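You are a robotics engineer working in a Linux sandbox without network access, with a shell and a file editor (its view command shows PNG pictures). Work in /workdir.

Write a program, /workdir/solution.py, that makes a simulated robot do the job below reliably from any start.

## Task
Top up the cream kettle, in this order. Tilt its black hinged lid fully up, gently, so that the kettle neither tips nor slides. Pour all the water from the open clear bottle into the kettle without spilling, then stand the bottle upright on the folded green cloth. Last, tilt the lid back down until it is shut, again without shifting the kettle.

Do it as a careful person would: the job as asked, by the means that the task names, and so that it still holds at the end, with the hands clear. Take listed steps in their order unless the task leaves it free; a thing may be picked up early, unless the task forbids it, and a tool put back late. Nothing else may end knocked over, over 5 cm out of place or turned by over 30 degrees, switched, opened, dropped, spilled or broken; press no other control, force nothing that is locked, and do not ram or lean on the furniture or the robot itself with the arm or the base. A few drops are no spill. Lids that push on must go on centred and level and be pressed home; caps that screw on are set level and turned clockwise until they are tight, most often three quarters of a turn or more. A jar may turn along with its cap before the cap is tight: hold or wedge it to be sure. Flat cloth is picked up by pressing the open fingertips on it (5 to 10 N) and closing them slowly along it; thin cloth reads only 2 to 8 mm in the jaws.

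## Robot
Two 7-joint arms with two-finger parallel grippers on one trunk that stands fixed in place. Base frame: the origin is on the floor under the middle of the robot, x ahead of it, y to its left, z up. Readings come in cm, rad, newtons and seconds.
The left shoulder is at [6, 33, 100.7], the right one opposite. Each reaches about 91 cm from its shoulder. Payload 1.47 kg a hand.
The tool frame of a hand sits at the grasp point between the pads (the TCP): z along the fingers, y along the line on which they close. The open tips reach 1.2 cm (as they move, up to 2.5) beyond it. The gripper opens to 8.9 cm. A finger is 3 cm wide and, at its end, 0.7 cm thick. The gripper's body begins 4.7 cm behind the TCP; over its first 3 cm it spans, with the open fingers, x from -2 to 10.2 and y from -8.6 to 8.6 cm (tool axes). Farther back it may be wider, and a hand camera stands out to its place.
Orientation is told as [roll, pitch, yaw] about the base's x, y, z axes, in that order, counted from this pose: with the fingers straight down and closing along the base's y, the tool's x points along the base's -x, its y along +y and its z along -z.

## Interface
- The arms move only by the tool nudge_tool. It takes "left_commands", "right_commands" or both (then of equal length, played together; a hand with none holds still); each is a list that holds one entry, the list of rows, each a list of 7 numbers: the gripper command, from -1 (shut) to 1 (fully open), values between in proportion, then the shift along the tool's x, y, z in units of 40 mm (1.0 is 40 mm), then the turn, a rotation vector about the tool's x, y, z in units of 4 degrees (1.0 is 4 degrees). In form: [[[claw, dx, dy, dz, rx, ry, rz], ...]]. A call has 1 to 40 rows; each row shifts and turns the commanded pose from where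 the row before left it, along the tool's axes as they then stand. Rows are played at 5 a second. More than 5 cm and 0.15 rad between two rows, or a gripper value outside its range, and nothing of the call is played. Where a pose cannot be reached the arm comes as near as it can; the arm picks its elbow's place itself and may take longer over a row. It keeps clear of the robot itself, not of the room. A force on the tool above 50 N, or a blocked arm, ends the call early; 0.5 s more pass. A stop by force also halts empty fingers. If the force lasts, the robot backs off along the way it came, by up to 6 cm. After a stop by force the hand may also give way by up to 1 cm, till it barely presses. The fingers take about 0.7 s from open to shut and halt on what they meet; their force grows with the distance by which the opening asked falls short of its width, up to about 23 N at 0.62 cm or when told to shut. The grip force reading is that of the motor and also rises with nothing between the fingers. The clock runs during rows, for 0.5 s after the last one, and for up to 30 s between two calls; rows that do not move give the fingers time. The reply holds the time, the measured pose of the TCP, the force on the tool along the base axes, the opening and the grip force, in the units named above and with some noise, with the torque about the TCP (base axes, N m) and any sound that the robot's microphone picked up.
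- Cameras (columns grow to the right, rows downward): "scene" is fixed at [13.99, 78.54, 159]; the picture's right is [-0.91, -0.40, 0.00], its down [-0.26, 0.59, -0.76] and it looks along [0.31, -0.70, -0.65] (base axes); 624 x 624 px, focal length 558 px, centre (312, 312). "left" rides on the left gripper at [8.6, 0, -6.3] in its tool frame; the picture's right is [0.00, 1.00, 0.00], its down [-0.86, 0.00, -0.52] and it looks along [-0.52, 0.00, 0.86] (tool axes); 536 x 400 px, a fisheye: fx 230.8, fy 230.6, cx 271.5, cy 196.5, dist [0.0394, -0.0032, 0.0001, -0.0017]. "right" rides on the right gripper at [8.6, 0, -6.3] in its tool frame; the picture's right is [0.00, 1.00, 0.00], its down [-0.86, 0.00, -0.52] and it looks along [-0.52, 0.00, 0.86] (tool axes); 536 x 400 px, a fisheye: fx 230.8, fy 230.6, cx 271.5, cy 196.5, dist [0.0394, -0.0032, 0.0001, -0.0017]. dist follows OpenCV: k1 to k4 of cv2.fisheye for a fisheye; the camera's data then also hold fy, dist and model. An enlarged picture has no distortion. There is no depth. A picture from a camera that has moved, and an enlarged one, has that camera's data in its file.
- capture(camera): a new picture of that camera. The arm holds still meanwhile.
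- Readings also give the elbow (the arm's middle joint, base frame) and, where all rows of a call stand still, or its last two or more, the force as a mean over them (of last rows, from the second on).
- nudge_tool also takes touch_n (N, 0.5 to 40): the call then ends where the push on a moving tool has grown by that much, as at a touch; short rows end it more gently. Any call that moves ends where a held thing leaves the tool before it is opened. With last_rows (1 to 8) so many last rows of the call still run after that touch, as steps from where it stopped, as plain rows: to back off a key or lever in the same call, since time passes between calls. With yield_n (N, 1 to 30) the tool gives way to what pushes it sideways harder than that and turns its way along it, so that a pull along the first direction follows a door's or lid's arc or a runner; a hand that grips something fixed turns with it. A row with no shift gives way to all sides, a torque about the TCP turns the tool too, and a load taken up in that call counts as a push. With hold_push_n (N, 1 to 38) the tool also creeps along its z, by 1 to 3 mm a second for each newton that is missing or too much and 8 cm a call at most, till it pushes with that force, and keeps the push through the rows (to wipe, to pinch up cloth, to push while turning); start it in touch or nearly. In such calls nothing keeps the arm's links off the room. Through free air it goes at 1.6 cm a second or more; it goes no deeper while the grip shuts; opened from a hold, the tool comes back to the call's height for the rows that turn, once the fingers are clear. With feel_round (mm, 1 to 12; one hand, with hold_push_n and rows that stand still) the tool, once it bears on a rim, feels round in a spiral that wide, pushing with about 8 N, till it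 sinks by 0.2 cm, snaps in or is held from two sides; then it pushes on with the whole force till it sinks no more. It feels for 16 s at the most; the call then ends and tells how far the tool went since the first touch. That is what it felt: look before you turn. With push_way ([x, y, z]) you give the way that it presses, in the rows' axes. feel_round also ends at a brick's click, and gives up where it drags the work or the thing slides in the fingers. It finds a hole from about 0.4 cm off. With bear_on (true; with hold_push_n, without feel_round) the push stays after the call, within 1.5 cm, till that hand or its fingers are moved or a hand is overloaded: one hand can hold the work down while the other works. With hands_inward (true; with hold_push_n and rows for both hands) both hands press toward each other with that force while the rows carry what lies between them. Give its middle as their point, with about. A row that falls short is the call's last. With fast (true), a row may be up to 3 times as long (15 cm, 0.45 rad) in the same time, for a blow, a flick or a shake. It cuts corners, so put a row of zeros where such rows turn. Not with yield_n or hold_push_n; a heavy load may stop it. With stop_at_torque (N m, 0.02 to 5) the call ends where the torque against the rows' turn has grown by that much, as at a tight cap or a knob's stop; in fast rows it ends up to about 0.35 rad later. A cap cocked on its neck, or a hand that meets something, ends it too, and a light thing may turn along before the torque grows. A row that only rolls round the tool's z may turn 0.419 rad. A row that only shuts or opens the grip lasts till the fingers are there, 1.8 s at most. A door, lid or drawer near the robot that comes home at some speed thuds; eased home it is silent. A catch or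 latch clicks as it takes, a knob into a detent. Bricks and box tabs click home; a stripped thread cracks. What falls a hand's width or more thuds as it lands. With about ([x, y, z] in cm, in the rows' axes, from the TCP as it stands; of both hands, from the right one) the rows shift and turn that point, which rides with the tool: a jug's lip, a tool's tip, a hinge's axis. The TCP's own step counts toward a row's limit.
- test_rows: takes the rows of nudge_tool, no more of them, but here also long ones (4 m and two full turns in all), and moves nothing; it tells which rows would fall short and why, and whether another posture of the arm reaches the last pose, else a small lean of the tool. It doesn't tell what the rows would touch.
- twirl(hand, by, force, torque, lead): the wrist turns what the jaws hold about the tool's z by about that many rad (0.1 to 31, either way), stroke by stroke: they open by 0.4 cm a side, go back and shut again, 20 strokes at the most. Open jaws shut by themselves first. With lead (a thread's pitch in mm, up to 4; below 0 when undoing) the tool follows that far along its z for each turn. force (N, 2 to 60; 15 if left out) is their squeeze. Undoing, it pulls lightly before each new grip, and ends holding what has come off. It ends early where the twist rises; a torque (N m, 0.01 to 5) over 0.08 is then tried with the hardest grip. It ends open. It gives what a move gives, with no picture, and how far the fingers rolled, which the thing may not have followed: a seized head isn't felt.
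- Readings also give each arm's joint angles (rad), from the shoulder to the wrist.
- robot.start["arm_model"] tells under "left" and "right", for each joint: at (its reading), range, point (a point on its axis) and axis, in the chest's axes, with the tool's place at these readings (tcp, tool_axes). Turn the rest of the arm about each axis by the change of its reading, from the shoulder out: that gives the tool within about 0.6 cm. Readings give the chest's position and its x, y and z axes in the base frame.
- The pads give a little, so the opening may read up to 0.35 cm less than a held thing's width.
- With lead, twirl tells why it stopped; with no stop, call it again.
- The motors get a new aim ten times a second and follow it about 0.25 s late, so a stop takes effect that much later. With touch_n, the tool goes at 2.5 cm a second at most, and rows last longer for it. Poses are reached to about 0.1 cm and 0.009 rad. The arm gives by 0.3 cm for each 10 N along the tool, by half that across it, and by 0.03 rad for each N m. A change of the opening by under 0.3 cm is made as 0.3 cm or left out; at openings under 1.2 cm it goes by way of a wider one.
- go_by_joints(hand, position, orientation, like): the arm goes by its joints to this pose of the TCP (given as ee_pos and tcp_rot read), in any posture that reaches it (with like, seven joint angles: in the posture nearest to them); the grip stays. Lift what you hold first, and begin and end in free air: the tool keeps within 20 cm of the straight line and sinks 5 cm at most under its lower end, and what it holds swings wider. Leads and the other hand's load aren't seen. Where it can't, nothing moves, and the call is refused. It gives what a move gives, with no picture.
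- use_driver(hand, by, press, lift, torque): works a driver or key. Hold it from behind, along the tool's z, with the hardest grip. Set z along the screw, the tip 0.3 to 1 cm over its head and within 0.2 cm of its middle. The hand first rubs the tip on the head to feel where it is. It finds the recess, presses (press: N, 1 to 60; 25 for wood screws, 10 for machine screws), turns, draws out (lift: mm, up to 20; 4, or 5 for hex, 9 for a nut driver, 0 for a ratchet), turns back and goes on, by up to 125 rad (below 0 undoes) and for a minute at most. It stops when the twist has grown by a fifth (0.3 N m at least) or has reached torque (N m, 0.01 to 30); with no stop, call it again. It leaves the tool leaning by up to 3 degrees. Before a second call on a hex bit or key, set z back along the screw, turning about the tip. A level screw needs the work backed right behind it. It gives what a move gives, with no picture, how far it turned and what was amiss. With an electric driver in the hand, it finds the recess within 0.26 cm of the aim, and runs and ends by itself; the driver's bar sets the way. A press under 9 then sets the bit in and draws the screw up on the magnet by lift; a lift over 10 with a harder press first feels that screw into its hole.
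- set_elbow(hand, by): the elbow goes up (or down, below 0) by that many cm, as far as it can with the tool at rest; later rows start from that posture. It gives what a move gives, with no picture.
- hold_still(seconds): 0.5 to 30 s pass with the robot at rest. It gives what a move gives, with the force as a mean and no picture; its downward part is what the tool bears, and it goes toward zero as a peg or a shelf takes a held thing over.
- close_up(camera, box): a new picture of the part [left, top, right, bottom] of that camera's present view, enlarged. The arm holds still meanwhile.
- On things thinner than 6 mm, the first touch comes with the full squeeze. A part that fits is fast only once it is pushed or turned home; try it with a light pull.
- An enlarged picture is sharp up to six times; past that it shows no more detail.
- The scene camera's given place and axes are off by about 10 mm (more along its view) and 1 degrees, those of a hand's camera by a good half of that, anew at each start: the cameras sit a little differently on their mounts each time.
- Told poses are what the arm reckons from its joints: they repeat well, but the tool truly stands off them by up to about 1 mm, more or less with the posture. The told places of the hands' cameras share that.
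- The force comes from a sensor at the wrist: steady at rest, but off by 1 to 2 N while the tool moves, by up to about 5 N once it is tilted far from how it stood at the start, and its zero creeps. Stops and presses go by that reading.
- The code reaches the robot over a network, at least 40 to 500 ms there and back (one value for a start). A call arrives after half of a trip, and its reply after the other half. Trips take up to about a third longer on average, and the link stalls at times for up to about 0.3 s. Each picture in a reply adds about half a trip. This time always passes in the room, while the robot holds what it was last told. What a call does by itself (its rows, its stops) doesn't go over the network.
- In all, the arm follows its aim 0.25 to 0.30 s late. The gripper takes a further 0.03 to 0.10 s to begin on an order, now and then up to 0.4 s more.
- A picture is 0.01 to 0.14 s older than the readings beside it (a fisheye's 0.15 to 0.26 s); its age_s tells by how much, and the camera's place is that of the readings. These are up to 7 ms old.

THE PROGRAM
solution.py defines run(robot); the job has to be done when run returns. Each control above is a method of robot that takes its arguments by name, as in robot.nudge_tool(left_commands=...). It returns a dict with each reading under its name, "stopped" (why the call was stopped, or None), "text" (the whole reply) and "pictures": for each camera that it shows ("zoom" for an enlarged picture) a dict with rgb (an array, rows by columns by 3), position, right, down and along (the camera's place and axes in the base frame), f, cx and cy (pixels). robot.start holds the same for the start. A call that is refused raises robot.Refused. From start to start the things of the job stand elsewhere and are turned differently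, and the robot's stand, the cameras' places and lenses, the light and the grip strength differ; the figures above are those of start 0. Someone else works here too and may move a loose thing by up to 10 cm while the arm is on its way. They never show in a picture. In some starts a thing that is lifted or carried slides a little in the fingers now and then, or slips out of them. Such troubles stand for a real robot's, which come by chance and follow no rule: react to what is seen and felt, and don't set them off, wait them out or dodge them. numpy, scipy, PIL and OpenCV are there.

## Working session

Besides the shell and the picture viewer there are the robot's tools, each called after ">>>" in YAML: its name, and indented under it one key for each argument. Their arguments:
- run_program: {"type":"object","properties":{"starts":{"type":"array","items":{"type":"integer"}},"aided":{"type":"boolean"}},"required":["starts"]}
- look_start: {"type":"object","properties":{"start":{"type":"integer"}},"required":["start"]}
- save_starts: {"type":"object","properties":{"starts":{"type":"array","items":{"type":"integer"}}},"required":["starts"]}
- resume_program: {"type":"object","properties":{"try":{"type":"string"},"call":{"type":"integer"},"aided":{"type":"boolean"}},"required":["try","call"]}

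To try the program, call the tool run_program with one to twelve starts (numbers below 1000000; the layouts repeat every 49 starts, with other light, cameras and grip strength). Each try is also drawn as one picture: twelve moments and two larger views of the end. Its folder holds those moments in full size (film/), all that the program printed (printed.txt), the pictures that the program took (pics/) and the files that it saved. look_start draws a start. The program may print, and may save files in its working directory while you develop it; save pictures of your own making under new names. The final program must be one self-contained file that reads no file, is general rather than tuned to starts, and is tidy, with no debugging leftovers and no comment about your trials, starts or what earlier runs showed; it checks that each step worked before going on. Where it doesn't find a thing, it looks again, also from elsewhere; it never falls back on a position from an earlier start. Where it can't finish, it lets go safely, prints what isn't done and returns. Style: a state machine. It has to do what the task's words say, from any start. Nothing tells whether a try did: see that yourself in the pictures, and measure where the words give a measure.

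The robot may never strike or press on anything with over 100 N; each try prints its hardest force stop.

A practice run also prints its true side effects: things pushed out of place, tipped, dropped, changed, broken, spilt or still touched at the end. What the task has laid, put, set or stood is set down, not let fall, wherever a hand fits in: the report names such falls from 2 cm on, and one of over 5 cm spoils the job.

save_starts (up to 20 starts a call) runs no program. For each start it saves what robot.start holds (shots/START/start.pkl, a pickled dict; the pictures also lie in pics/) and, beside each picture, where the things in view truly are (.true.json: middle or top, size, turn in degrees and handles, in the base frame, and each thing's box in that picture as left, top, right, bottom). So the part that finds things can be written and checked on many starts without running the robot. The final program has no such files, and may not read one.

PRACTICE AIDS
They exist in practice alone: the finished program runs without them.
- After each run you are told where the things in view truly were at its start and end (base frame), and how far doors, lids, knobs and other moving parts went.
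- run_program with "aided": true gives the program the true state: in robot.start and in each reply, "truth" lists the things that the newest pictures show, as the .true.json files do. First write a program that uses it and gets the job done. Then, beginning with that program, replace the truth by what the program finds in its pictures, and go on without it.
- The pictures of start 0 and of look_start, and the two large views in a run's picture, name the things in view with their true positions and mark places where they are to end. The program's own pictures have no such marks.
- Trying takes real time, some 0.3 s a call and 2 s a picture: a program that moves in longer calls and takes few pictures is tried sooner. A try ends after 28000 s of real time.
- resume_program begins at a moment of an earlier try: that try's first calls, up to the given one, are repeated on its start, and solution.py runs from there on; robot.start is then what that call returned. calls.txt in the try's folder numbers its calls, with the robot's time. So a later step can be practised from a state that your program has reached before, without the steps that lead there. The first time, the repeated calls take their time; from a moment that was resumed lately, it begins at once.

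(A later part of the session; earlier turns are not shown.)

```bash
cd /workdir; cat km.py; python3 km.py 032 028 036 2>&1 | cut -c1-220 | head -70; ls runs/038_start1045/pics | grep png | tail -45 | tr '\n' ' '; cat mont.py
```

```text
import pickle,glob,sys,numpy as np
np.set_printoptions(suppress=True,precision=1,linewidth=220)
for f in sorted(sum([glob.glob(f'/workdir/runs/{r}_*/log.pkl') for r in sys.argv[1:]],[])):
    L=pickle.load(open(f,'rb')); last=None; out=[]; first=None; mt=0
    for n,k,r in L:
        T={t['name']:t for t in r.get('truth',[])}
        if 'kettle' not in T or 'kettle lid' not in T: continue
        c=np.array(T['kettle']['centre']); mt=max(mt,T['kettle']['tilt'])
        if first is None: first=last=c
        if np.abs(c-last).max()>0.15:
            rows=k.get('left_commands',k.get('right_commands',[[[0]*7]]))[0]; kind='jaws' if n=='nudge_tool' and not np.any(np.array(rows)[:,1:]) else n[:5]
            out.append(f"{kind}@{T['kettle lid']['now']:.0f}:{np.linalg.norm(c-last):.1f}"); last=c
    if first is not None: print(f.split('/')[-2],f'total {np.linalg.norm(c-first):.1f} tilt {mt}',*out)
028_start15 total 0.1 tilt 0
028_start16 total 0.0 tilt 0
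028_start17 total 0.1 tilt 0
028_start18 total 0.1 tilt 0
028_start19 total 0.4 tilt 0 nudge@25:0.2 nudge@52:0.2
028_start20 total 0.4 tilt 0 jaws@0:0.2 nudge@38:0.2
028_start23 total 0.1 tilt 2
028_start24 total 0.0 tilt 2
028_start25 total 0.0 tilt 0
028_start26 total 0.0 tilt 0
028_start27 total 0.1 tilt 0
028_start29 total 0.0 tilt 0
032_start65 total 0.1 tilt 0
032_start87 total 0.1 tilt 0
032_start88 total 0.2 tilt 0 nudge@18:0.2
032_start89 total 0.1 tilt 0
032_start90 total 0.0 tilt 0
032_start91 total 0.0 tilt 0
032_start92 total 0.1 tilt 0
032_start93 total 0.1 tilt 0 nudge@77:0.2
032_start94 total 0.5 tilt 0 nudge@64:0.2 nudge@81:0.2 nudge@77:0.2
032_start95 total 0.1 tilt 1
032_start96 total 0.1 tilt 2
032_start97 total 0.0 tilt 0
036_start101 total 0.1 tilt 0
036_start102 total 0.1 tilt 0
036_start141 total 0.1 tilt 0
203_zoom.png 204_zoom.png 205_right.png 206_zoom.png 215_zoom.png 216_zoom.png 219_zoom.png 220_zoom.png 227_zoom.png 228_zoom.png 229_left.png 230_right.png 231_scene.png 233_zoom.png 234_zoom.png 235_left.png 236_right.png 237_scene.png 254_left.png 255_right.png 256_scene.png 257_zoom.png 258_zoom.png 259_zoom.png 260_zoom.png 261_zoom.png 262_zoom.png 278_zoom.png 279_zoom.png 280_zoom.png 284_zoom.png 285_right.png 286_zoom.png 288_zoom.png 289_right.png 290_zoom.png 339_left.png 340_right.png 341_scene.png 342_zoom.png 343_zoom.png 344_zoom.png 345_zoom.png 346_zoom.png 347_zoom.png import sys, cv2, numpy as np
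def mont(files,out,cols=4,scale=1.0,labels=None):
    ims=[cv2.imread(f) if isinstance(f,str) else f for f in files]
    ims=[cv2.resize(i,None,fx=scale,fy=scale,interpolation=cv2.INTER_AREA if scale<1 else cv2.INTER_CUBIC) for i in ims]
    h=max(i.shape[0] for i in ims);w=max(i.shape[1] for i in ims)
    rows=(len(ims)+cols-1)//cols
    M=np.zeros((rows*h,cols*w,3),np.uint8)
    for n,i in enumerate(ims):
        if labels: i=i.copy(); cv2.putText(i,str(labels[n]),(5,20),0,0.6,(0,255,255),2)
        M[n//cols*h:n//cols*h+i.shape[0],n%cols*w:n%cols*w+i.shape[1]]=i
    cv2.imwrite(out,M)
```

```bash
cd /workdir; for r in 028_start19 032_start94 028_start23 032_start96; do echo == $r; grep -E "swing|lid way|kettle K" runs/$r/trace.txt | cut -c1-150 | head -75; done | head -230
```

```text
== 028_start19
    lid way {spin:-2.98 lean:0.4 slip:0. score:1. hand:right} 
    eye 2 kettle K[-0.23 -0.05  0.02] yaw0.1 lid0.0/-0.0
    eye 3 kettle K[-0.23 -0.05  0.03] yaw0.4 lid0.0/-0.0
    eye 4 kettle K[-0.21 -0.06  0.02] yaw0.4 lid-0.0/-0.0
    swing -0. [-0.51  0.19 -0.  ] -0.04 [ 0.01  0.09 -0.03] lid 0.2 [60.1, -40.9, 85.8] -97.0 0
    swing 4.96 [ 0.49  0.98 -0.65] -1. [ 0.02  0.1  -0.04] lid 5.1 [60.1, -40.9, 85.8] -97.0 0
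    swing 9.93 [ 0.38  0.27 -0.2 ] -0.32 [ 0.03  0.11 -0.04] lid 9.9 [60.1, -40.9, 85.8] -97.0 0
    swing 14.89 [0.68 0.46 0.06] -0.24 [ 0.03  0.11 -0.04] lid 15.1 [60.1, -40.9, 85.8] -97.0 0
    swing 19.86 [ 1.08  0.64 -0.3 ] -0.7 [ 0.05  0.12 -0.05] lid 20.0 [60.1, -40.9, 85.8] -97.0 0
    swing 24.82 [ 0.38  0.02 -0.35] -0.3 [ 0.06  0.12 -0.05] lid 24.9 [60.0, -40.9, 85.8] -97.0 0
    swing 29.78 [-0.03  0.29 -0.4 ] -0.48 [ 0.05  0.13 -0.06] lid 29.8 [60.1, -40.9, 85.8] -97.0 0
    swing 34.75 [0.57 0.76 0.05] -0.63 [ 0.06  0.14 -0.06] lid 35.0 [60.1, -40.9, 85.8] -97.0 0
    swing 39.71 [0.56 0.13 0.39] 0.05 [ 0.07  0.14 -0.05] lid 40.1 [60.0, -40.9, 85.8] -97.0 0
    swing 44.67 [2.46 0.69 0.22] -0.77 [ 0.11  0.15 -0.05] lid 44.9 [60.0, -40.9, 85.8] -97.0 0
    swing 44.67 [ 0.56 -0.11  0.12] 0.09 [ 0.11  0.15 -0.05] lid 44.9 [60.0, -40.9, 85.8] -97.0 0
    swing 49.64 [ 0.05  0.25 -0.34] -0.36 [ 0.11  0.15 -0.05] lid 49.9 [60.1, -40.9, 85.8] -97.0 0
    swing 54.6 [ 0.45  0.4  -0.41] -0.56 [ 0.12  0.16 -0.06] lid 55.0 [60.1, -40.9, 85.8] -97.0 0
    swing 59.57 [1.14 0.26 0.72] -0.23 [ 0.14  0.16 -0.05] lid 59.8 [60.1, -40.9, 85.8] -97.0 0
    swing 64.53 [0.54 0.11 1.04] -0.03 [ 0.14  0.16 -0.03] lid 64.8 [60.0, -40.9, 85.8] -97.0 0
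    swing 69.49 [ 0.73  0.26 -0.34] -0.37 [ 0.15  0.16 -0.04] lid 69.8 [60.0, -40.9, 85.8] -97.0 0
    swing 74.46 [-0.07  0.31 -0.53] -0.28 [ 0.15  0.17 -0.04] lid 74.9 [60.0, -40.9, 85.8] -97.0 0
    swing 79.42 [0.32 0.56 0.38] -0.63 [ 0.16  0.18 -0.04] lid 79.8 [60.0, -40.9, 85.8] -97.0 0
    swing 80.8 [-0.28 -0.46  0.48] 0.41 [ 0.15  0.17 -0.03] lid 81.2 [60.0, -40.9, 85.8] -97.0 0
    swing 81.7 [-0.28 -0.17 -0.21] 0.23 [ 0.15  0.17 -0.03] lid 82.0 [60.0, -40.9, 85.8] -97.0 0
    swing 82.4 [-2.49  1.72  0.39] -1.45 [ 0.11  0.19 -0.03] lid 82.0 [60.0, -40.9, 85.8] -96.0 0
    swing 82.4 [0.31 2.42 0.49] -2.49 [ 0.12  0.23 -0.02] lid 82.0 [60.0, -41.0, 85.8] -97.0 0
    eye 14 kettle K[-0.3  -0.12 -0.1 ] yaw0.1 lid81.1/82.0
    eye 16 kettle K[-0.27 -0.2  -0.07] yaw0.1 lid81.5/82.0
    eye 20 kettle K[-0.3  -0.09 -0.1 ] yaw0.1 lid81.1/82.0
    eye 22 kettle K[-0.34 -0.14 -0.06] yaw0.1 lid81.3/82.0
    eye 24 kettle K[-0.34 -0.29 -0.04] yaw0.1 lid81.5/82.0
    lid way {spin:-2.92 lean:0.4 slip:0. score:1. hand:right} 
    eye 32 kettle K[-0.34 -0.08  0.01] yaw0.1 lid81.0/81.9
    eye 33 kettle K[-0.3  -0.15  0.02] yaw0.4 lid81.4/81.9
    eye 34 kettle K[-0.27 -0.17  0.02] yaw0.2 lid81.4/81.9
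    swing 81.42 [ 0.46 -0.75  3.13] -0.19 [ 0.01 -0.13  0.03] lid 81.6 [59.9, -41.0, 85.8] -97.0 0
    swing 81.42 [ 0.36 -1.15  0.53] -1. [ 0.01 -0.15  0.03] lid 81.3 [59.9, -41.0, 85.8] -97.0 0
    swing 76.49 [-0.63 -0.7   1.05] -0.7 [ 0.   -0.16  0.05] lid 76.3 [59.9, -41.0, 85.8] -97.0 0
    swing 71.56 [-0.83 -0.16  0.96] -0.27 [-0.01 -0.16  0.06] lid 71.3 [59.9, -41.0, 85.8] -98.0 0
    swing 66.64 [0.38 0.18 0.36] 0.19 [-0.   -0.16  0.07] lid 66.3 [59.9, -41.0, 85.8] -98.0 0
    swing 61.71 [ 0.69 -0.07  2.87] -0.52 [ 0.01 -0.16  0.11] lid 61.5 [59.9, -41.0, 85.8] -98.0 0
    swing 61.71 [ 0.88 -0.17  0.37] -0.14 [ 0.02 -0.16  0.11] lid 61.5 [59.9, -41.0, 85.8] -98.0 0
    swing 56.78 [-0.01 -0.33  0.77] -0.52 [ 0.02 -0.17  0.12] lid 56.6 [59.9, -41.0, 85.8] -98.0 0
    swing 51.85 [ 1.   -0.38  1.86] -0.9 [ 0.03 -0.17  0.15] lid 51.8 [59.9, -41.1, 85.8] -98.0 0
    swing 46.93 [ 1.   -0.24  1.65] -0.82 [ 0.05 -0.18  0.17] lid 46.9 [59.9, -41.1, 85.8] -98.0 0
    swing 42. [ 0.41 -0.3   0.84] -0.64 [ 0.05 -0.18  0.18] lid 42.1 [59.9, -41.1, 85.8] -98.0 0
    swing 37.07 [0.61 0.85 2.32] -0.6 [ 0.06 -0.17  0.22] lid 36.9 [59.9, -41.1, 85.8] -98.0 0
    swing 37.07 [ 1.01 -0.05  0.42] -0.19 [ 0.08 -0.17  0.22] lid 36.9 [59.9, -41.1, 85.8] -98.0 0
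    swing 32.14 [-0.28 -0.11  1.6 ] -1.15 [ 0.07 -0.17  0.24] lid 32.1 [59.9, -41.1, 85.8] -98.0 0
    swing 27.22 [ 0.62 -0.37  0.38] -0.48 [ 0.08 -0.17  0.25] lid 27.4 [59.9, -41.1, 85.8] -98.0 0
    swing 22.29 [0.63 0.56 1.45] -0.71 [ 0.09 -0.17  0.27] lid 22.6 [59.9, -41.1, 85.8] -98.0 0
    swing 17.36 [0.83 1.   1.73] -0.79 [ 0.1  -0.15  0.29] lid 17.6 [59.9, -41.1, 85.8] -98.0 0
    swing 12.43 [0.43 0.73 0.29] 0.13 [ 0.11 -0.14  0.3 ] lid 12.5 [59.9, -41.1, 85.8] -98.0 0
    swing 7.51 [0.14 0.66 0.36] -0.04 [ 0.11 -0.13  0.3 ] lid 7.8 [59.9, -41.1, 85.8] -98.0 0
    swing 2.58 [0.14 0.48 0.22] -0.04 [ 0.11 -0.13  0.31] lid 2.7 [59.9, -41.2, 85.8] -98.0 0
    swing 1.2 [-0.16 -0.01  0.01] -0.02 [ 0.11 -0.13  0.31] lid 1.2 [59.9, -41.2, 85.8] -98.0 0
    swing 0.3 [ 2.84 -0.31  0.1 ] -0.1 [ 0.15 -0.13  0.31] lid 0.6 [59.9, -41.2, 85.8] -97.0 0
    swing 0.3 [-0.36 -0.11  0.1 ] -0.14 [ 0.14 -0.13  0.31] lid 0.5 [59.9, -41.1, 85.8] -97.0 0
    swing -0.4 [-0.66 -0.    2.4 ] -2.31 [ 0.13 -0.13  0.34] lid -0.0 [59.9, -41.1, 85.8] -97.0 0
== 032_start94
    lid way {spin:-2.95 lean:0.39 slip:0. score:1. hand:right} 
    eye 2 kettle K[-0.22 -0.15 -0.07] yaw0.1 lid-0.0/-0.0
    eye 3 kettle K[-0.2  -0.14 -0.07] yaw0.2 lid-0.0/-0.0
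    eye 4 kettle K[-0.2  -0.09 -0.05] yaw0.2 lid-0.0/-0.0
    swing -0. [ 0.84 -1.34  2.44] 2.62 [ 0.08 -0.01  0.11] lid -0.0 [59.2, -31.3, 85.8] -108.0 0
    swing -0. [ 1.83 -0.64  0.64] 0.61 [ 0.1  -0.02  0.12] lid -0.0 [59.2, -31.4, 85.8] -108.0 0
    swing 4.96 [ 2.05 -0.36 -1.14] -1.17 [ 0.13 -0.02  0.1 ] lid 4.5 [59.2, -31.4, 85.8] -108.0 0
    swing 9.93 [-0.12  1.02 -0.8 ] -1.14 [ 0.13 -0.01  0.09] lid 10.0 [59.2, -31.4, 85.8] -108.0 0
    swing 14.89 [ 0.9   0.   -1.75] -1.64 [ 0.14 -0.01  0.06] lid 14.8 [59.2, -31.4, 85.8] -108.0 0
    swing 19.85 [ 0.54  0.39 -0.4 ] -0.65 [ 0.15 -0.    0.06] lid 19.6 [59.2, -31.4, 85.8] -108.0 0
    swing 24.82 [-0.13  1.48 -0.84] -1.54 [0.15 0.02 0.05] lid 24.5 [59.2, -31.4, 85.8] -108.0 0
    swing 29.78 [0.3  0.38 0.03] -0.32 [0.15 0.02 0.05] lid 29.4 [59.2, -31.4, 85.8] -108.0 0
    swing 34.75 [-1.47  0.18 -1.59] -0.74 [0.13 0.02 0.02] lid 34.5 [59.2, -31.4, 85.8] -109.0 0
    swing 39.71 [-0.53  0.77 -0.61] -0.8 [0.12 0.03 0.02] lid 39.2 [59.2, -31.3, 85.8] -108.0 0
    swing 44.67 [-0.8   0.57  0.19] -0.17 [0.11 0.04 0.02] lid 44.4 [59.2, -31.3, 85.8] -108.0 0
    swing 49.64 [-0.77  0.77 -0.81] -0.76 [0.1  0.05 0.01] lid 49.0 [59.2, -31.4, 85.8] -109.0 0
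    swing 54.6 [-1.33  0.57 -0.39] -0.23 [0.08 0.06 0.  ] lid 54.0 [59.2, -31.3, 85.8] -109.0 0
    swing 59.57 [-0.4   1.27 -0.17] -1.09 [ 0.08  0.08 -0.  ] lid 59.2 [59.2, -31.4, 85.8] -109.0 0
    swing 64.53 [-0.96  0.76  0.57] -0.34 [0.06 0.09 0.01] lid 64.0 [59.1, -31.4, 85.8] -109.0 0
    swing 69.49 [-1.53  1.36 -0.09] -0.81 [0.04 0.11 0.01] lid 68.7 [59.1, -31.4, 85.8] -109.0 0
    swing 74.46 [-0.9   1.85  0.05] -1.47 [0.03 0.13 0.01] lid 73.6 [59.1, -31.4, 85.8] -109.0 0
    swing 79.42 [-2.47  2.03 -1.09] -1. [-0.01  0.16 -0.01] lid 78.2 [59.1, -31.4, 85.8] -109.0 0
    swing 79.42 [-2.57  1.93 -0.39] -0.96 [-0.04  0.19 -0.01] lid 78.3 [59.1, -31.4, 85.8] -109.0 0
    swing 79.42 [-1.78 -0.18 -0.19] 0.75 [-0.07  0.19 -0.02] lid 78.0 [59.1, -31.4, 85.8] -109.0 0
    swing 80.8 [-1.37  0.85 -0.17] -0.35 [-0.09  0.2  -0.02] lid 79.3 [59.0, -31.4, 85.8] -109.0 0
    swing 81.7 [-1.47  1.47 -0.26] -0.87 [-0.11  0.22 -0.02] lid 80.0 [59.0, -31.4, 85.8] -109.0 0
    swing 82.4 [-3.66  1.57 -0.16] -0.31 [-0.16  0.24 -0.02] lid 80.4 [59.0, -31.4, 85.8] -109.0 0
    swing 82.4 [-0.76  1.47 -0.36] -1.08 [-0.17  0.26 -0.03] lid 80.9 [59.0, -31.4, 85.8] -109.0 0
    swing 83.1 [-2.36 -0.72  0.45] 1.32 [-0.2   0.25 -0.02] lid 81.3 [58.9, -31.4, 85.8] -109.0 0
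    swing 83.1 [-1.06  0.18  0.35] 0.09 [-0.22  0.26 -0.02] lid 81.4 [58.9, -31.4, 85.8] -109.0 0
    swing 83.8 [-0.65  0.3  -0.13] -0.05 [-0.23  0.26 -0.02] lid 81.9 [58.9, -31.4, 85.8] -110.0 0
    eye 14 kettle K[ 0.19 -0.07 -0.12] yaw-0.4 lid80.4/81.8
    eye 16 kettle K[-0.03 -0.1  -0.07] yaw-0.3 lid80.0/81.8
    eye 18 kettle K[-0.01 -0.07 -0.07] yaw-0.3 lid79.8/81.8
    lid way {spin:3.34 lean:0.4 slip:0. score:1. hand:right} 
    eye 26 kettle K[-0.13  0.27 -0.06] yaw-0.2 lid79.4/81.8
    eye 27 kettle K[-0.07  0.38 -0.05] yaw-0.2 lid79.2/81.8
    eye 28 kettle K[-0.08  0.3  -0.04] yaw-0.2 lid79.6/81.8
    swing 79.56 [-0.22 -1.3   2.97] -0.92 [ 0.06 -0.03  0.19] lid 81.5 [58.8, -31.4, 85.8] -110.0 0
    swing 79.56 [-0.12 -1.2   2.67] -0.83 [ 0.05 -0.05  0.22] lid 81.5 [58.8, -31.4, 85.8] -110.0 0
    swing 79.56 [-1.22  0.1   0.57] -0.24 [ 0.04 -0.05  0.23] lid 81.5 [58.8, -31.4, 85.8] -110.0 0
    swing 74.75 [ 1.15 -0.18 -1.09] 0.17 [ 0.05 -0.05  0.22] lid 76.7 [58.7, -31.4, 85.8] -110.0 0
    swing 69.94 [-0.18 -1.26 -0.85] -1.21 [ 0.05 -0.07  0.21] lid 72.0 [58.7, -31.4, 85.8] -110.0 0
    swing 65.13 [-1.11  0.05  0.5 ] -0.38 [ 0.03 -0.07  0.21] lid 67.2 [58.7, -31.4, 85.8] -110.0 0
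    swing 60.32 [ 0.36 -0.73 -0.93] -0.36 [ 0.04 -0.08  0.2 ] lid 62.5 [58.7, -31.4, 85.8] -110.0 0
    swing 55.51 [ 1.63 -1.03 -0.76] -0.19 [ 0.06 -0.09  0.19] lid 57.8 [58.7, -31.4, 85.8] -110.0 0
    swing 50.69 [-0.3  -0.72 -1.28] -0.25 [ 0.06 -0.1   0.17] lid 52.7 [58.7, -31.5, 85.8] -110.0 0
    swing 45.88 [ 0.06 -1.12 -0.49] -0.7 [ 0.06 -0.12  0.16] lid 48.1 [58.7, -31.5, 85.8] -110.0 0
    swing 41.07 [ 0.73 -0.83  0.21] -0.56 [ 0.07 -0.13  0.17] lid 43.8 [58.6, -31.5, 85.8] -110.0 0
    swing 36.26 [ 0.5  -0.62  0.51] -0.64 [ 0.08 -0.14  0.17] lid 39.3 [58.6, -31.5, 85.8] -110.0 0
    swing 31.45 [ 1.86 -0.61 -0.18] 0.16 [ 0.1  -0.15  0.17] lid 34.2 [58.6, -31.5, 85.8] -110.0 0
    swing 26.64 [ 2.23 -0.31 -0.25] 0.5 [ 0.13 -0.15  0.17] lid 29.3 [58.6, -31.5, 85.8] -111.0 0
    swing 21.82 [ 0.79 -1.4  -0.23] -0.49 [ 0.14 -0.17  0.16] lid 24.3 [58.6, -31.5, 85.8] -111.0 0
    swing 17.01 [-0.04 -0.39  0.81] -0.89 [ 0.14 -0.18  0.18] lid 19.9 [58.6, -31.5, 85.8] -110.0 0
    swing 12.2 [ 2.13 -0.77 -0.74] 0.64 [ 0.17 -0.19  0.17] lid 15.3 [58.7, -31.5, 85.8] -110.0 0
    swing 7.39 [ 1.3  -0.86 -0.19] 0.02 [ 0.19 -0.2   0.16] lid 10.5 [58.7, -31.5, 85.8] -110.0 0
    swing 2.58 [ 0.37 -1.34  0.37] -0.74 [ 0.2  -0.22  0.17] lid 5.7 [58.7, -31.5, 85.8] -110.0 0
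    swing 1.2 [-0.03 -1.06 -0.5 ] 0.15 [ 0.2  -0.23  0.16] lid 4.1 [58.7, -31.5, 85.8] -110.0 0
    swing 0.3 [ 3.76 -0.88 -0.59] 0.71 [ 0.25 -0.25  0.15] lid 3.8 [58.7, -31.5, 85.8] -110.0 0
    swing 0.3 [ 0.66 -1.57  0.01] -0.4 [ 0.26 -0.27  0.15] lid 3.6 [58.7, -31.5, 85.8] -110.0 0
    swing -0.4 [ 0.36 -0.38 -0.48] 0.39 [ 0.26 -0.27  0.15] lid 2.7 [58.7, -31.5, 85.8] -111.0 0
    swing -1.1 [ 3.46 -1.19 -0.27] 0.28 [ 0.31 -0.29  0.14] lid 2.3 [58.7, -31.5, 85.8] -111.0 0
    swing -1.1 [-0.15 -0.4   0.43] -0.53 [ 0.31 -0.3   0.15] lid 2.1 [58.8, -31.5, 85.8] -111.0 0
    swing -1.8 [ 3.56 -0.6  -1.06] 1.2 [ 0.36 -0.3   0.13] lid 1.5 [58.8, -31.5, 85.8] -110.0 0
    swing -1.8 [ 0.56 -1.6  -0.86] 0.47 [ 0.37 -0.33  0.12] lid 1.3 [58.8, -31.5, 85.8] -110.0 0
== 028_start23
    lid way {spin:-0.32 lean:0.34 slip:0. score:1. hand:right} 
    eye 2 kettle K[-0.12 -0.11 -0.23] yaw0.0 lid-0.0/-0.0
    eye 3 kettle K[-0.09 -0.08 -0.24] yaw-0.0 lid-0.0/-0.0
    eye 4 kettle K[-0.09 -0.06 -0.23] yaw-0.0 lid-0.0/-0.0
    swing -0. [-0.23  0.27 -0.04] -0.04 [-0.04  0.    0.02] lid -0.0 [73.5, -22.2, 85.9] -137.0 2
    swing 4.96 [-0.52 -0.02 -2.06] -1.73 [-0.04  0.   -0.01] lid 4.7 [73.5, -22.2, 85.9] -137.0 2
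    swing 9.93 [ 0.19  0.19 -1.27] -1.25 [-0.04  0.   -0.03] lid 9.8 [73.5, -22.2, 85.9] -137.0 2
    swing 14.89 [ 0.1   0.6  -0.69] -0.83 [-0.04  0.01 -0.04] lid 14.5 [73.5, -22.2, 85.9] -137.0 2
    swing 19.86 [-0.18  0.81  0.3 ] -0.01 [-0.04  0.02 -0.03] lid 19.7 [73.5, -22.2, 85.9] -137.0 2
    swing 24.82 [-0.07  0.73 -0.51] -0.67 [-0.04  0.03 -0.04] lid 24.9 [73.5, -22.2, 85.9] -137.0 2
    swing 29.78 [-0.06  0.44 -0.51] -0.53 [-0.04  0.04 -0.05] lid 30.1 [73.5, -22.2, 85.9] -137.0 2
    swing 34.75 [-0.14  0.75 -0.12] -0.39 [-0.05  0.05 -0.05] lid 34.7 [73.5, -22.2, 85.9] -137.0 2
    swing 39.71 [0.97 0.97 0.07] -1.12 [-0.03  0.06 -0.05] lid 40.0 [73.5, -22.2, 85.9] -137.0 2
    swing 44.67 [-0.11  0.58  0.07] -0.24 [-0.03  0.07 -0.05] lid 45.0 [73.5, -22.2, 85.9] -137.0 2
    swing 49.64 [ 0.5   0.29 -0.23] -0.61 [-0.03  0.08 -0.05] lid 50.2 [73.5, -22.2, 85.9] -137.0 2
    swing 54.6 [ 0.52  0.11 -0.63] -0.62 [-0.02  0.08 -0.06] lid 55.1 [73.5, -22.2, 85.9] -137.0 2
    swing 59.57 [ 0.33  0.62 -0.43] -0.74 [-0.01  0.09 -0.07] lid 60.0 [73.5, -22.2, 85.9] -137.0 2
    swing 64.53 [ 0.15  0.14 -0.22] -0.23 [-0.01  0.09 -0.07] lid 65.4 [73.5, -22.2, 85.9] -137.0 2
    swing 69.49 [ 0.06  0.45 -0.22] -0.36 [-0.01  0.09 -0.07] lid 70.3 [73.5, -22.2, 85.9] -137.0 2
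    swing 74.46 [-0.12  0.06 -0.51] 0.07 [-0.01  0.09 -0.08] lid 75.6 [73.5, -22.2, 85.9] -137.0 2
    swing 79.42 [-0.41  0.37  0.3 ] 0.01 [-0.02  0.1  -0.07] lid 80.6 [73.5, -22.2, 85.9] -137.0 2
    swing 80.8 [-0.01  0.58 -0.4 ] -0.32 [-0.02  0.11 -0.08] lid 81.7 [73.5, -22.2, 85.9] -137.0 2
    swing 81.7 [ 0.2  -0.02  0.  ] -0.13 [-0.02  0.11 -0.08] lid 82.0 [73.5, -22.2, 85.9] -137.0 2
    swing 82.4 [ 0.6   0.88 -0.09] -1. [-0.01  0.12 -0.08] lid 82.0 [73.5, -22.3, 85.9] -137.0 2
    swing 83.1 [2.1  0.28 1.81] -2.06 [ 0.02  0.12 -0.06] lid 82.0 [73.4, -22.3, 85.9] -137.0 2
    eye 14 kettle K[-0.03  0.02 -0.16] yaw-0.3 lid82.9/81.9
    eye 16 kettle K[ 0.06 -0.02 -0.14] yaw-0.3 lid83.6/81.9
    eye 18 kettle K[ 0.05 -0.02 -0.15] yaw-0.2 lid83.5/81.9
    lid way {spin:-0.27 lean:0.35 slip:0. score:1. hand:right} 
    eye 26 kettle K[-0.04 -0.17 -0.1 ] yaw-0.3 lid81.9/81.9
    eye 27 kettle K[ 0.   -0.05 -0.11] yaw-0.6 lid82.1/81.9
    eye 28 kettle K[-0.04 -0.05 -0.09] yaw-0.6 lid82.3/81.9
    swing 82.29 [-0.39  0.16  0.52] -0.08 [-0.03  0.   -0.06] lid 81.9 [73.5, -22.2, 85.9] -137.0 2
    swing 77.31 [-0.51 -0.05 -0.19] -0.43 [-0.03  0.   -0.07] lid 77.0 [73.5, -22.2, 85.9] -137.0 2
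    swing 72.32 [-0.82 -0.46  0.29] -0.91 [-0.05 -0.   -0.06] lid 72.0 [73.5, -22.2, 85.9] -137.0 2
    swing 67.34 [-0.34  0.12  0.08] -0.17 [-0.05 -0.   -0.06] lid 66.8 [73.5, -22.2, 85.9] -137.0 2
    swing 62.36 [-0.95 -0.29 -0.03] -0.89 [-0.06 -0.01 -0.06] lid 61.9 [73.5, -22.2, 85.9] -137.0 2
    swing 57.38 [-0.87  0.29  0.66] -0.6 [-0.08 -0.   -0.05] lid 56.9 [73.5, -22.3, 85.9] -137.0 2
    swing 52.4 [-0.59  0.38  1.05] -0.52 [-0.08  0.   -0.04] lid 51.8 [73.5, -22.2, 85.9] -137.0 2
    swing 47.42 [-0.1   0.06  0.84] -0.38 [-0.09  0.   -0.03] lid 46.4 [73.5, -22.2, 85.9] -137.0 2
    swing 42.43 [-0.62  0.05  0.74] -0.74 [-0.09  0.   -0.02] lid 41.8 [73.5, -22.2, 85.9] -137.0 2
    swing 37.45 [-0.44  0.03  0.64] -0.61 [-0.1   0.   -0.01] lid 36.8 [73.5, -22.2, 85.9] -137.0 2
    swing 32.47 [0.44 0.21 1.14] -0.35 [-0.09  0.01  0.01] lid 31.4 [73.5, -22.3, 85.9] -137.0 2
    swing 27.49 [0.32 0.5  0.84] -0.17 [-0.09  0.01  0.02] lid 26.3 [73.5, -22.3, 85.9] -137.0 2
    swing 22.51 [0.2  1.08 0.84] -0.07 [-0.09  0.03  0.03] lid 21.4 [73.5, -22.3, 85.9] -137.0 2
    swing 17.52 [0.59 0.06 0.15] 0.16 [-0.08  0.03  0.03] lid 15.9 [73.5, -22.3, 85.9] -137.0 2
    swing 12.54 [-0.13 -0.05 -0.34] 0.22 [-0.08  0.03  0.03] lid 11.2 [73.5, -22.3, 85.9] -137.0 2
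    swing 7.56 [-0.45  0.03  0.17] -0.29 [-0.09  0.03  0.03] lid 6.3 [73.5, -22.3, 85.9] -137.0 2
    swing 2.58 [-0.36  0.02 -0.12] 0.01 [-0.09  0.03  0.03] lid 1.3 [73.5, -22.3, 85.9] -137.0 2
    swing 1.2 [-0.47 -0.39  0.19] -0.38 [-0.1   0.02  0.03] lid -0.0 [73.5, -22.3, 85.9] -137.0 2
    swing 0.3 [ 0.33 -0.09  2.29] -2.1 [-0.09  0.02  0.06] lid -0.0 [73.5, -22.3, 85.9] -137.0 2
== 032_start96
    lid way {spin:0.46 lean:0.35 slip:0. score:0.93 hand:right} 
    eye 2 kettle K[-0.2  -0.27 -0.15] yaw-1.4 lid0.0/-0.0
    eye 3 kettle K[-0.15 -0.25 -0.16] yaw-1.7 lid0.0/-0.0
    eye 4 kettle K[-0.17 -0.26 -0.16] yaw-1.7 lid0.0/-0.0
    swing 0. [-1.42  2.64  0.05] 0.71 [0.02 0.13 0.07] lid -0.0 [73.8, -23.6, 85.9] 163.0 2
    swing 0. [-0.22  2.54  0.05] 0.34 [0.02 0.16 0.07] lid -0.0 [73.8, -23.6, 85.9] 163.0 2
    swing 0. [-0.42  2.74 -0.05] 0.32 [0.01 0.2  0.07] lid -0.0 [73.8, -23.6, 85.9] 163.0 2
    swing 0. [-0.52  2.84  0.05] 0.46 [0.   0.24 0.07] lid -0.0 [73.8, -23.6, 85.9] 163.0 2
    swing 4.96 [ 0.49  2.16 -1.46] -1.28 [0.01 0.27 0.05] lid 4.2 [73.8, -23.6, 85.9] 163.0 2
    swing 4.96 [ 0.29  1.56 -0.66] -0.54 [0.02 0.29 0.04] lid 4.2 [73.8, -23.6, 85.9] 163.0 2
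    swing 9.93 [-0.3   0.39 -0.89] -0.59 [0.01 0.3  0.03] lid 9.4 [73.8, -23.6, 85.9] 163.0 2
    swing 14.89 [ 0.12  0.12 -0.31] -0.31 [0.01 0.3  0.03] lid 14.4 [73.8, -23.6, 85.9] 163.0 2
    swing 19.86 [-0.26 -0.15 -0.55] -0.31 [0.01 0.3  0.02] lid 19.6 [73.8, -23.6, 85.9] 163.0 2
    swing 24.82 [ 0.16 -0.03 -0.2 ] -0.26 [0.01 0.3  0.02] lid 24.6 [73.8, -23.6, 85.9] 163.0 2
    swing 29.78 [-0.01  0.   -0.64] -0.43 [0.01 0.3  0.01] lid 29.6 [73.8, -23.6, 85.9] 163.0 2
    swing 34.75 [-0.07  0.02 -0.1 ] 0. [0.01 0.3  0.  ] lid 34.8 [73.8, -23.6, 85.9] 163.0 2
    swing 39.71 [-0.24 -0.25 -0.36] -0.07 [ 0.01  0.29 -0.  ] lid 39.9 [73.8, -23.6, 85.9] 163.0 2
    swing 44.67 [-0.99 -0.34 -1.43] 0.09 [-0.01  0.29 -0.02] lid 44.7 [73.8, -23.6, 85.9] 163.0 2
    swing 49.64 [-0.75 -0.12 -0.01] 0.62 [-0.02  0.29 -0.02] lid 50.0 [73.8, -23.6, 85.9] 163.0 2
    swing 54.6 [-0.39 -0.3  -1.08] -0.06 [-0.02  0.28 -0.04] lid 55.0 [73.8, -23.6, 85.9] 163.0 2
    swing 59.57 [-0.33 -0.39 -0.47] 0.09 [-0.03  0.28 -0.04] lid 60.2 [73.8, -23.6, 85.9] 163.0 2
    swing 64.53 [ 0.04 -0.37 -0.05] -0.16 [-0.03  0.27 -0.04] lid 65.1 [73.8, -23.6, 85.9] 163.0 2
    swing 69.49 [-0.19 -0.46 -0.34] 0.02 [-0.03  0.27 -0.05] lid 70.3 [73.8, -23.6, 85.9] 163.0 2
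    swing 74.46 [-0.61 -0.26 -0.63] 0.52 [-0.04  0.26 -0.06] lid 75.4 [73.8, -23.6, 85.9] 163.0 2
    swing 79.42 [-0.62 -0.95 -1.92] 0.53 [-0.05  0.25 -0.08] lid 80.4 [73.8, -23.6, 85.9] 163.0 2
    swing 80.8 [ 0.28 -0.75 -1.45] -0.28 [-0.04  0.24 -0.1 ] lid 81.9 [73.8, -23.6, 85.9] 163.0 2
    swing 81.7 [ 0.78 -0.85 -0.96] -0.83 [-0.03  0.23 -0.12] lid 82.0 [73.7, -23.6, 85.9] 163.0 2
    swing 82.4 [0.88 0.44 0.02] -0.68 [-0.02  0.23 -0.12] lid 82.0 [73.7, -23.6, 85.9] 163.0 2
    swing 83.1 [ 1.58 -0.16 -0.58] -1.4 [ 0.    0.23 -0.13] lid 82.0 [73.7, -23.6, 85.9] 163.0 2
    swing 83.8 [ 1.48 -0.05  2.4 ] -1.88 [ 0.02  0.23 -0.09] lid 82.0 [73.7, -23.6, 86.0] 163.0 2
    eye 14 kettle K[-0.14 -0.23 -0.14] yaw-1.0 lid83.7/81.9
    eye 16 kettle K[-0.1  -0.24 -0.15] yaw-0.7 lid84.2/81.9
    eye 18 kettle K[-0.18 -0.11 -0.11] yaw-1.0 lid83.8/81.9
    lid way {spin:0.41 lean:0.35 slip:0. score:0.93 hand:right} 
    eye 26 kettle K[-0.23  0.05 -0.12] yaw-0.4 lid84.1/81.9
    eye 27 kettle K[-0.12 -0.21 -0.21] yaw-0.1 lid83.6/81.9
    eye 28 kettle K[-0.14 -0.19 -0.21] yaw-0.1 lid83.7/81.9
    swing 83.73 [0.23 0.39 0.09] 0.12 [ 0.04  0.04 -0.02] lid 81.8 [73.8, -23.7, 85.9] 163.0 2
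    swing 78.96 [-0.47  0.89 -0.64] -0.79 [ 0.03  0.05 -0.02] lid 77.4 [73.8, -23.7, 85.9] 163.0 2
    swing 74.18 [-0.47  0.39 -0.46] -0.59 [ 0.03  0.06 -0.03] lid 72.5 [73.8, -23.7, 85.9] 163.0 2
    swing 69.41 [ 0.04 -0.01 -0.28] 0.05 [ 0.03  0.06 -0.03] lid 67.4 [73.8, -23.7, 85.9] 163.0 2
    swing 64.64 [0.05 0.08 0.1 ] 0.01 [ 0.03  0.06 -0.03] lid 62.5 [73.8, -23.7, 85.9] 163.0 2
    swing 59.86 [-0.63  0.17 -0.32] -0.57 [ 0.02  0.06 -0.04] lid 57.6 [73.8, -23.7, 85.9] 163.0 2
    swing 55.09 [-0.2  -0.54 -1.15] 0.29 [ 0.02  0.05 -0.05] lid 52.6 [73.8, -23.7, 85.9] 163.0 2
    swing 50.32 [-1.17  0.35 -1.28] -0.68 [ 0.    0.06 -0.07] lid 48.0 [73.8, -23.7, 85.9] 163.0 2
    swing 45.54 [-0.83 -0.16 -2.51] 0.42 [-0.01  0.06 -0.11] lid 42.8 [73.8, -23.7, 85.9] 163.0 2
    swing 45.54 [-1.03 -0.06 -1.11] -0.39 [-0.02  0.05 -0.12] lid 42.9 [73.8, -23.7, 85.9] 163.0 2
    swing 40.77 [-0.29  0.23  0.15] -0.37 [-0.03  0.06 -0.12] lid 38.1 [73.8, -23.7, 85.9] 163.0 2
    swing 35.99 [-0.44  0.41  0.01] -0.44 [-0.03  0.06 -0.12] lid 33.1 [73.8, -23.7, 85.9] 163.0 2
    swing 31.22 [-0.48 -0.21 -0.23] -0.16 [-0.04  0.06 -0.12] lid 28.5 [73.8, -23.6, 85.9] 163.0 2
    swing 26.45 [-1.22  0.27 -1.28] 0.02 [-0.06  0.06 -0.14] lid 23.4 [73.8, -23.7, 85.9] 163.0 2
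```

```bash
cd /workdir && cmp solution.py final_v3.py && wc -l solution.py && ls runs | tail -15 && ls runs/038_start1039 runs/038_start1039/pics | head -80 && cat runs/038_start1039/printed.txt
```

```text
1856 solution.py
037_start1038
037_start1069
037_start1072
038_start1034
038_start1039
038_start1040
038_start1041
038_start1042
038_start1043
038_start1044
038_start1045
038_start1046
038_start1047
038_start1048
038_start1049
runs/038_start1039:
calls.txt
film
film.png
pics
printed.txt
solution.py

runs/038_start1039/pics:
000_left.json
000_left.png
000_right.json
000_right.png
000_scene.json
000_scene.png
012_left.json
012_left.png
021_left.json
021_left.png
030_left.json
030_left.png
033_right.json
033_right.png
042_right.json
042_right.png
051_right.json
051_right.png
052_scene.json
052_scene.png
053_left.json
053_left.png
055_right.json
055_right.png
056_scene.json
056_scene.png
057_zoom.json
057_zoom.png
058_zoom.json
058_zoom.png
059_zoom.json
059_zoom.png
060_zoom.json
060_zoom.png
062_zoom.json
062_zoom.png
063_zoom.json
063_zoom.png
080_zoom.json
080_zoom.png
081_zoom.json
081_zoom.png
082_zoom.json
082_zoom.png
085_zoom.json
085_zoom.png
086_right.json
086_right.png
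087_zoom.json
087_zoom.png
089_zoom.json
089_zoom.png
090_right.json
090_right.png
091_zoom.json
091_zoom.png
138_left.json
138_left.png
140_right.json
140_right.png
141_scene.json
141_scene.png
142_zoom.json
142_zoom.png
143_zoom.json
143_zoom.png
144_zoom.json
144_zoom.png
145_zoom.json
145_zoom.png
146_zoom.json
0 s: survey the bench
58 s: see what is left to do
58 s: tilt the lid up
172 s: see what is left to do
181 s: take the bottle
249 s: pour the water into the kettle
307 s: stand the bottle down
347 s: see what is left to do
359 s: tilt the lid shut
467 s: see what is left to do
The kettle is topped up and shut, and the bottle stands on the cloth.
```

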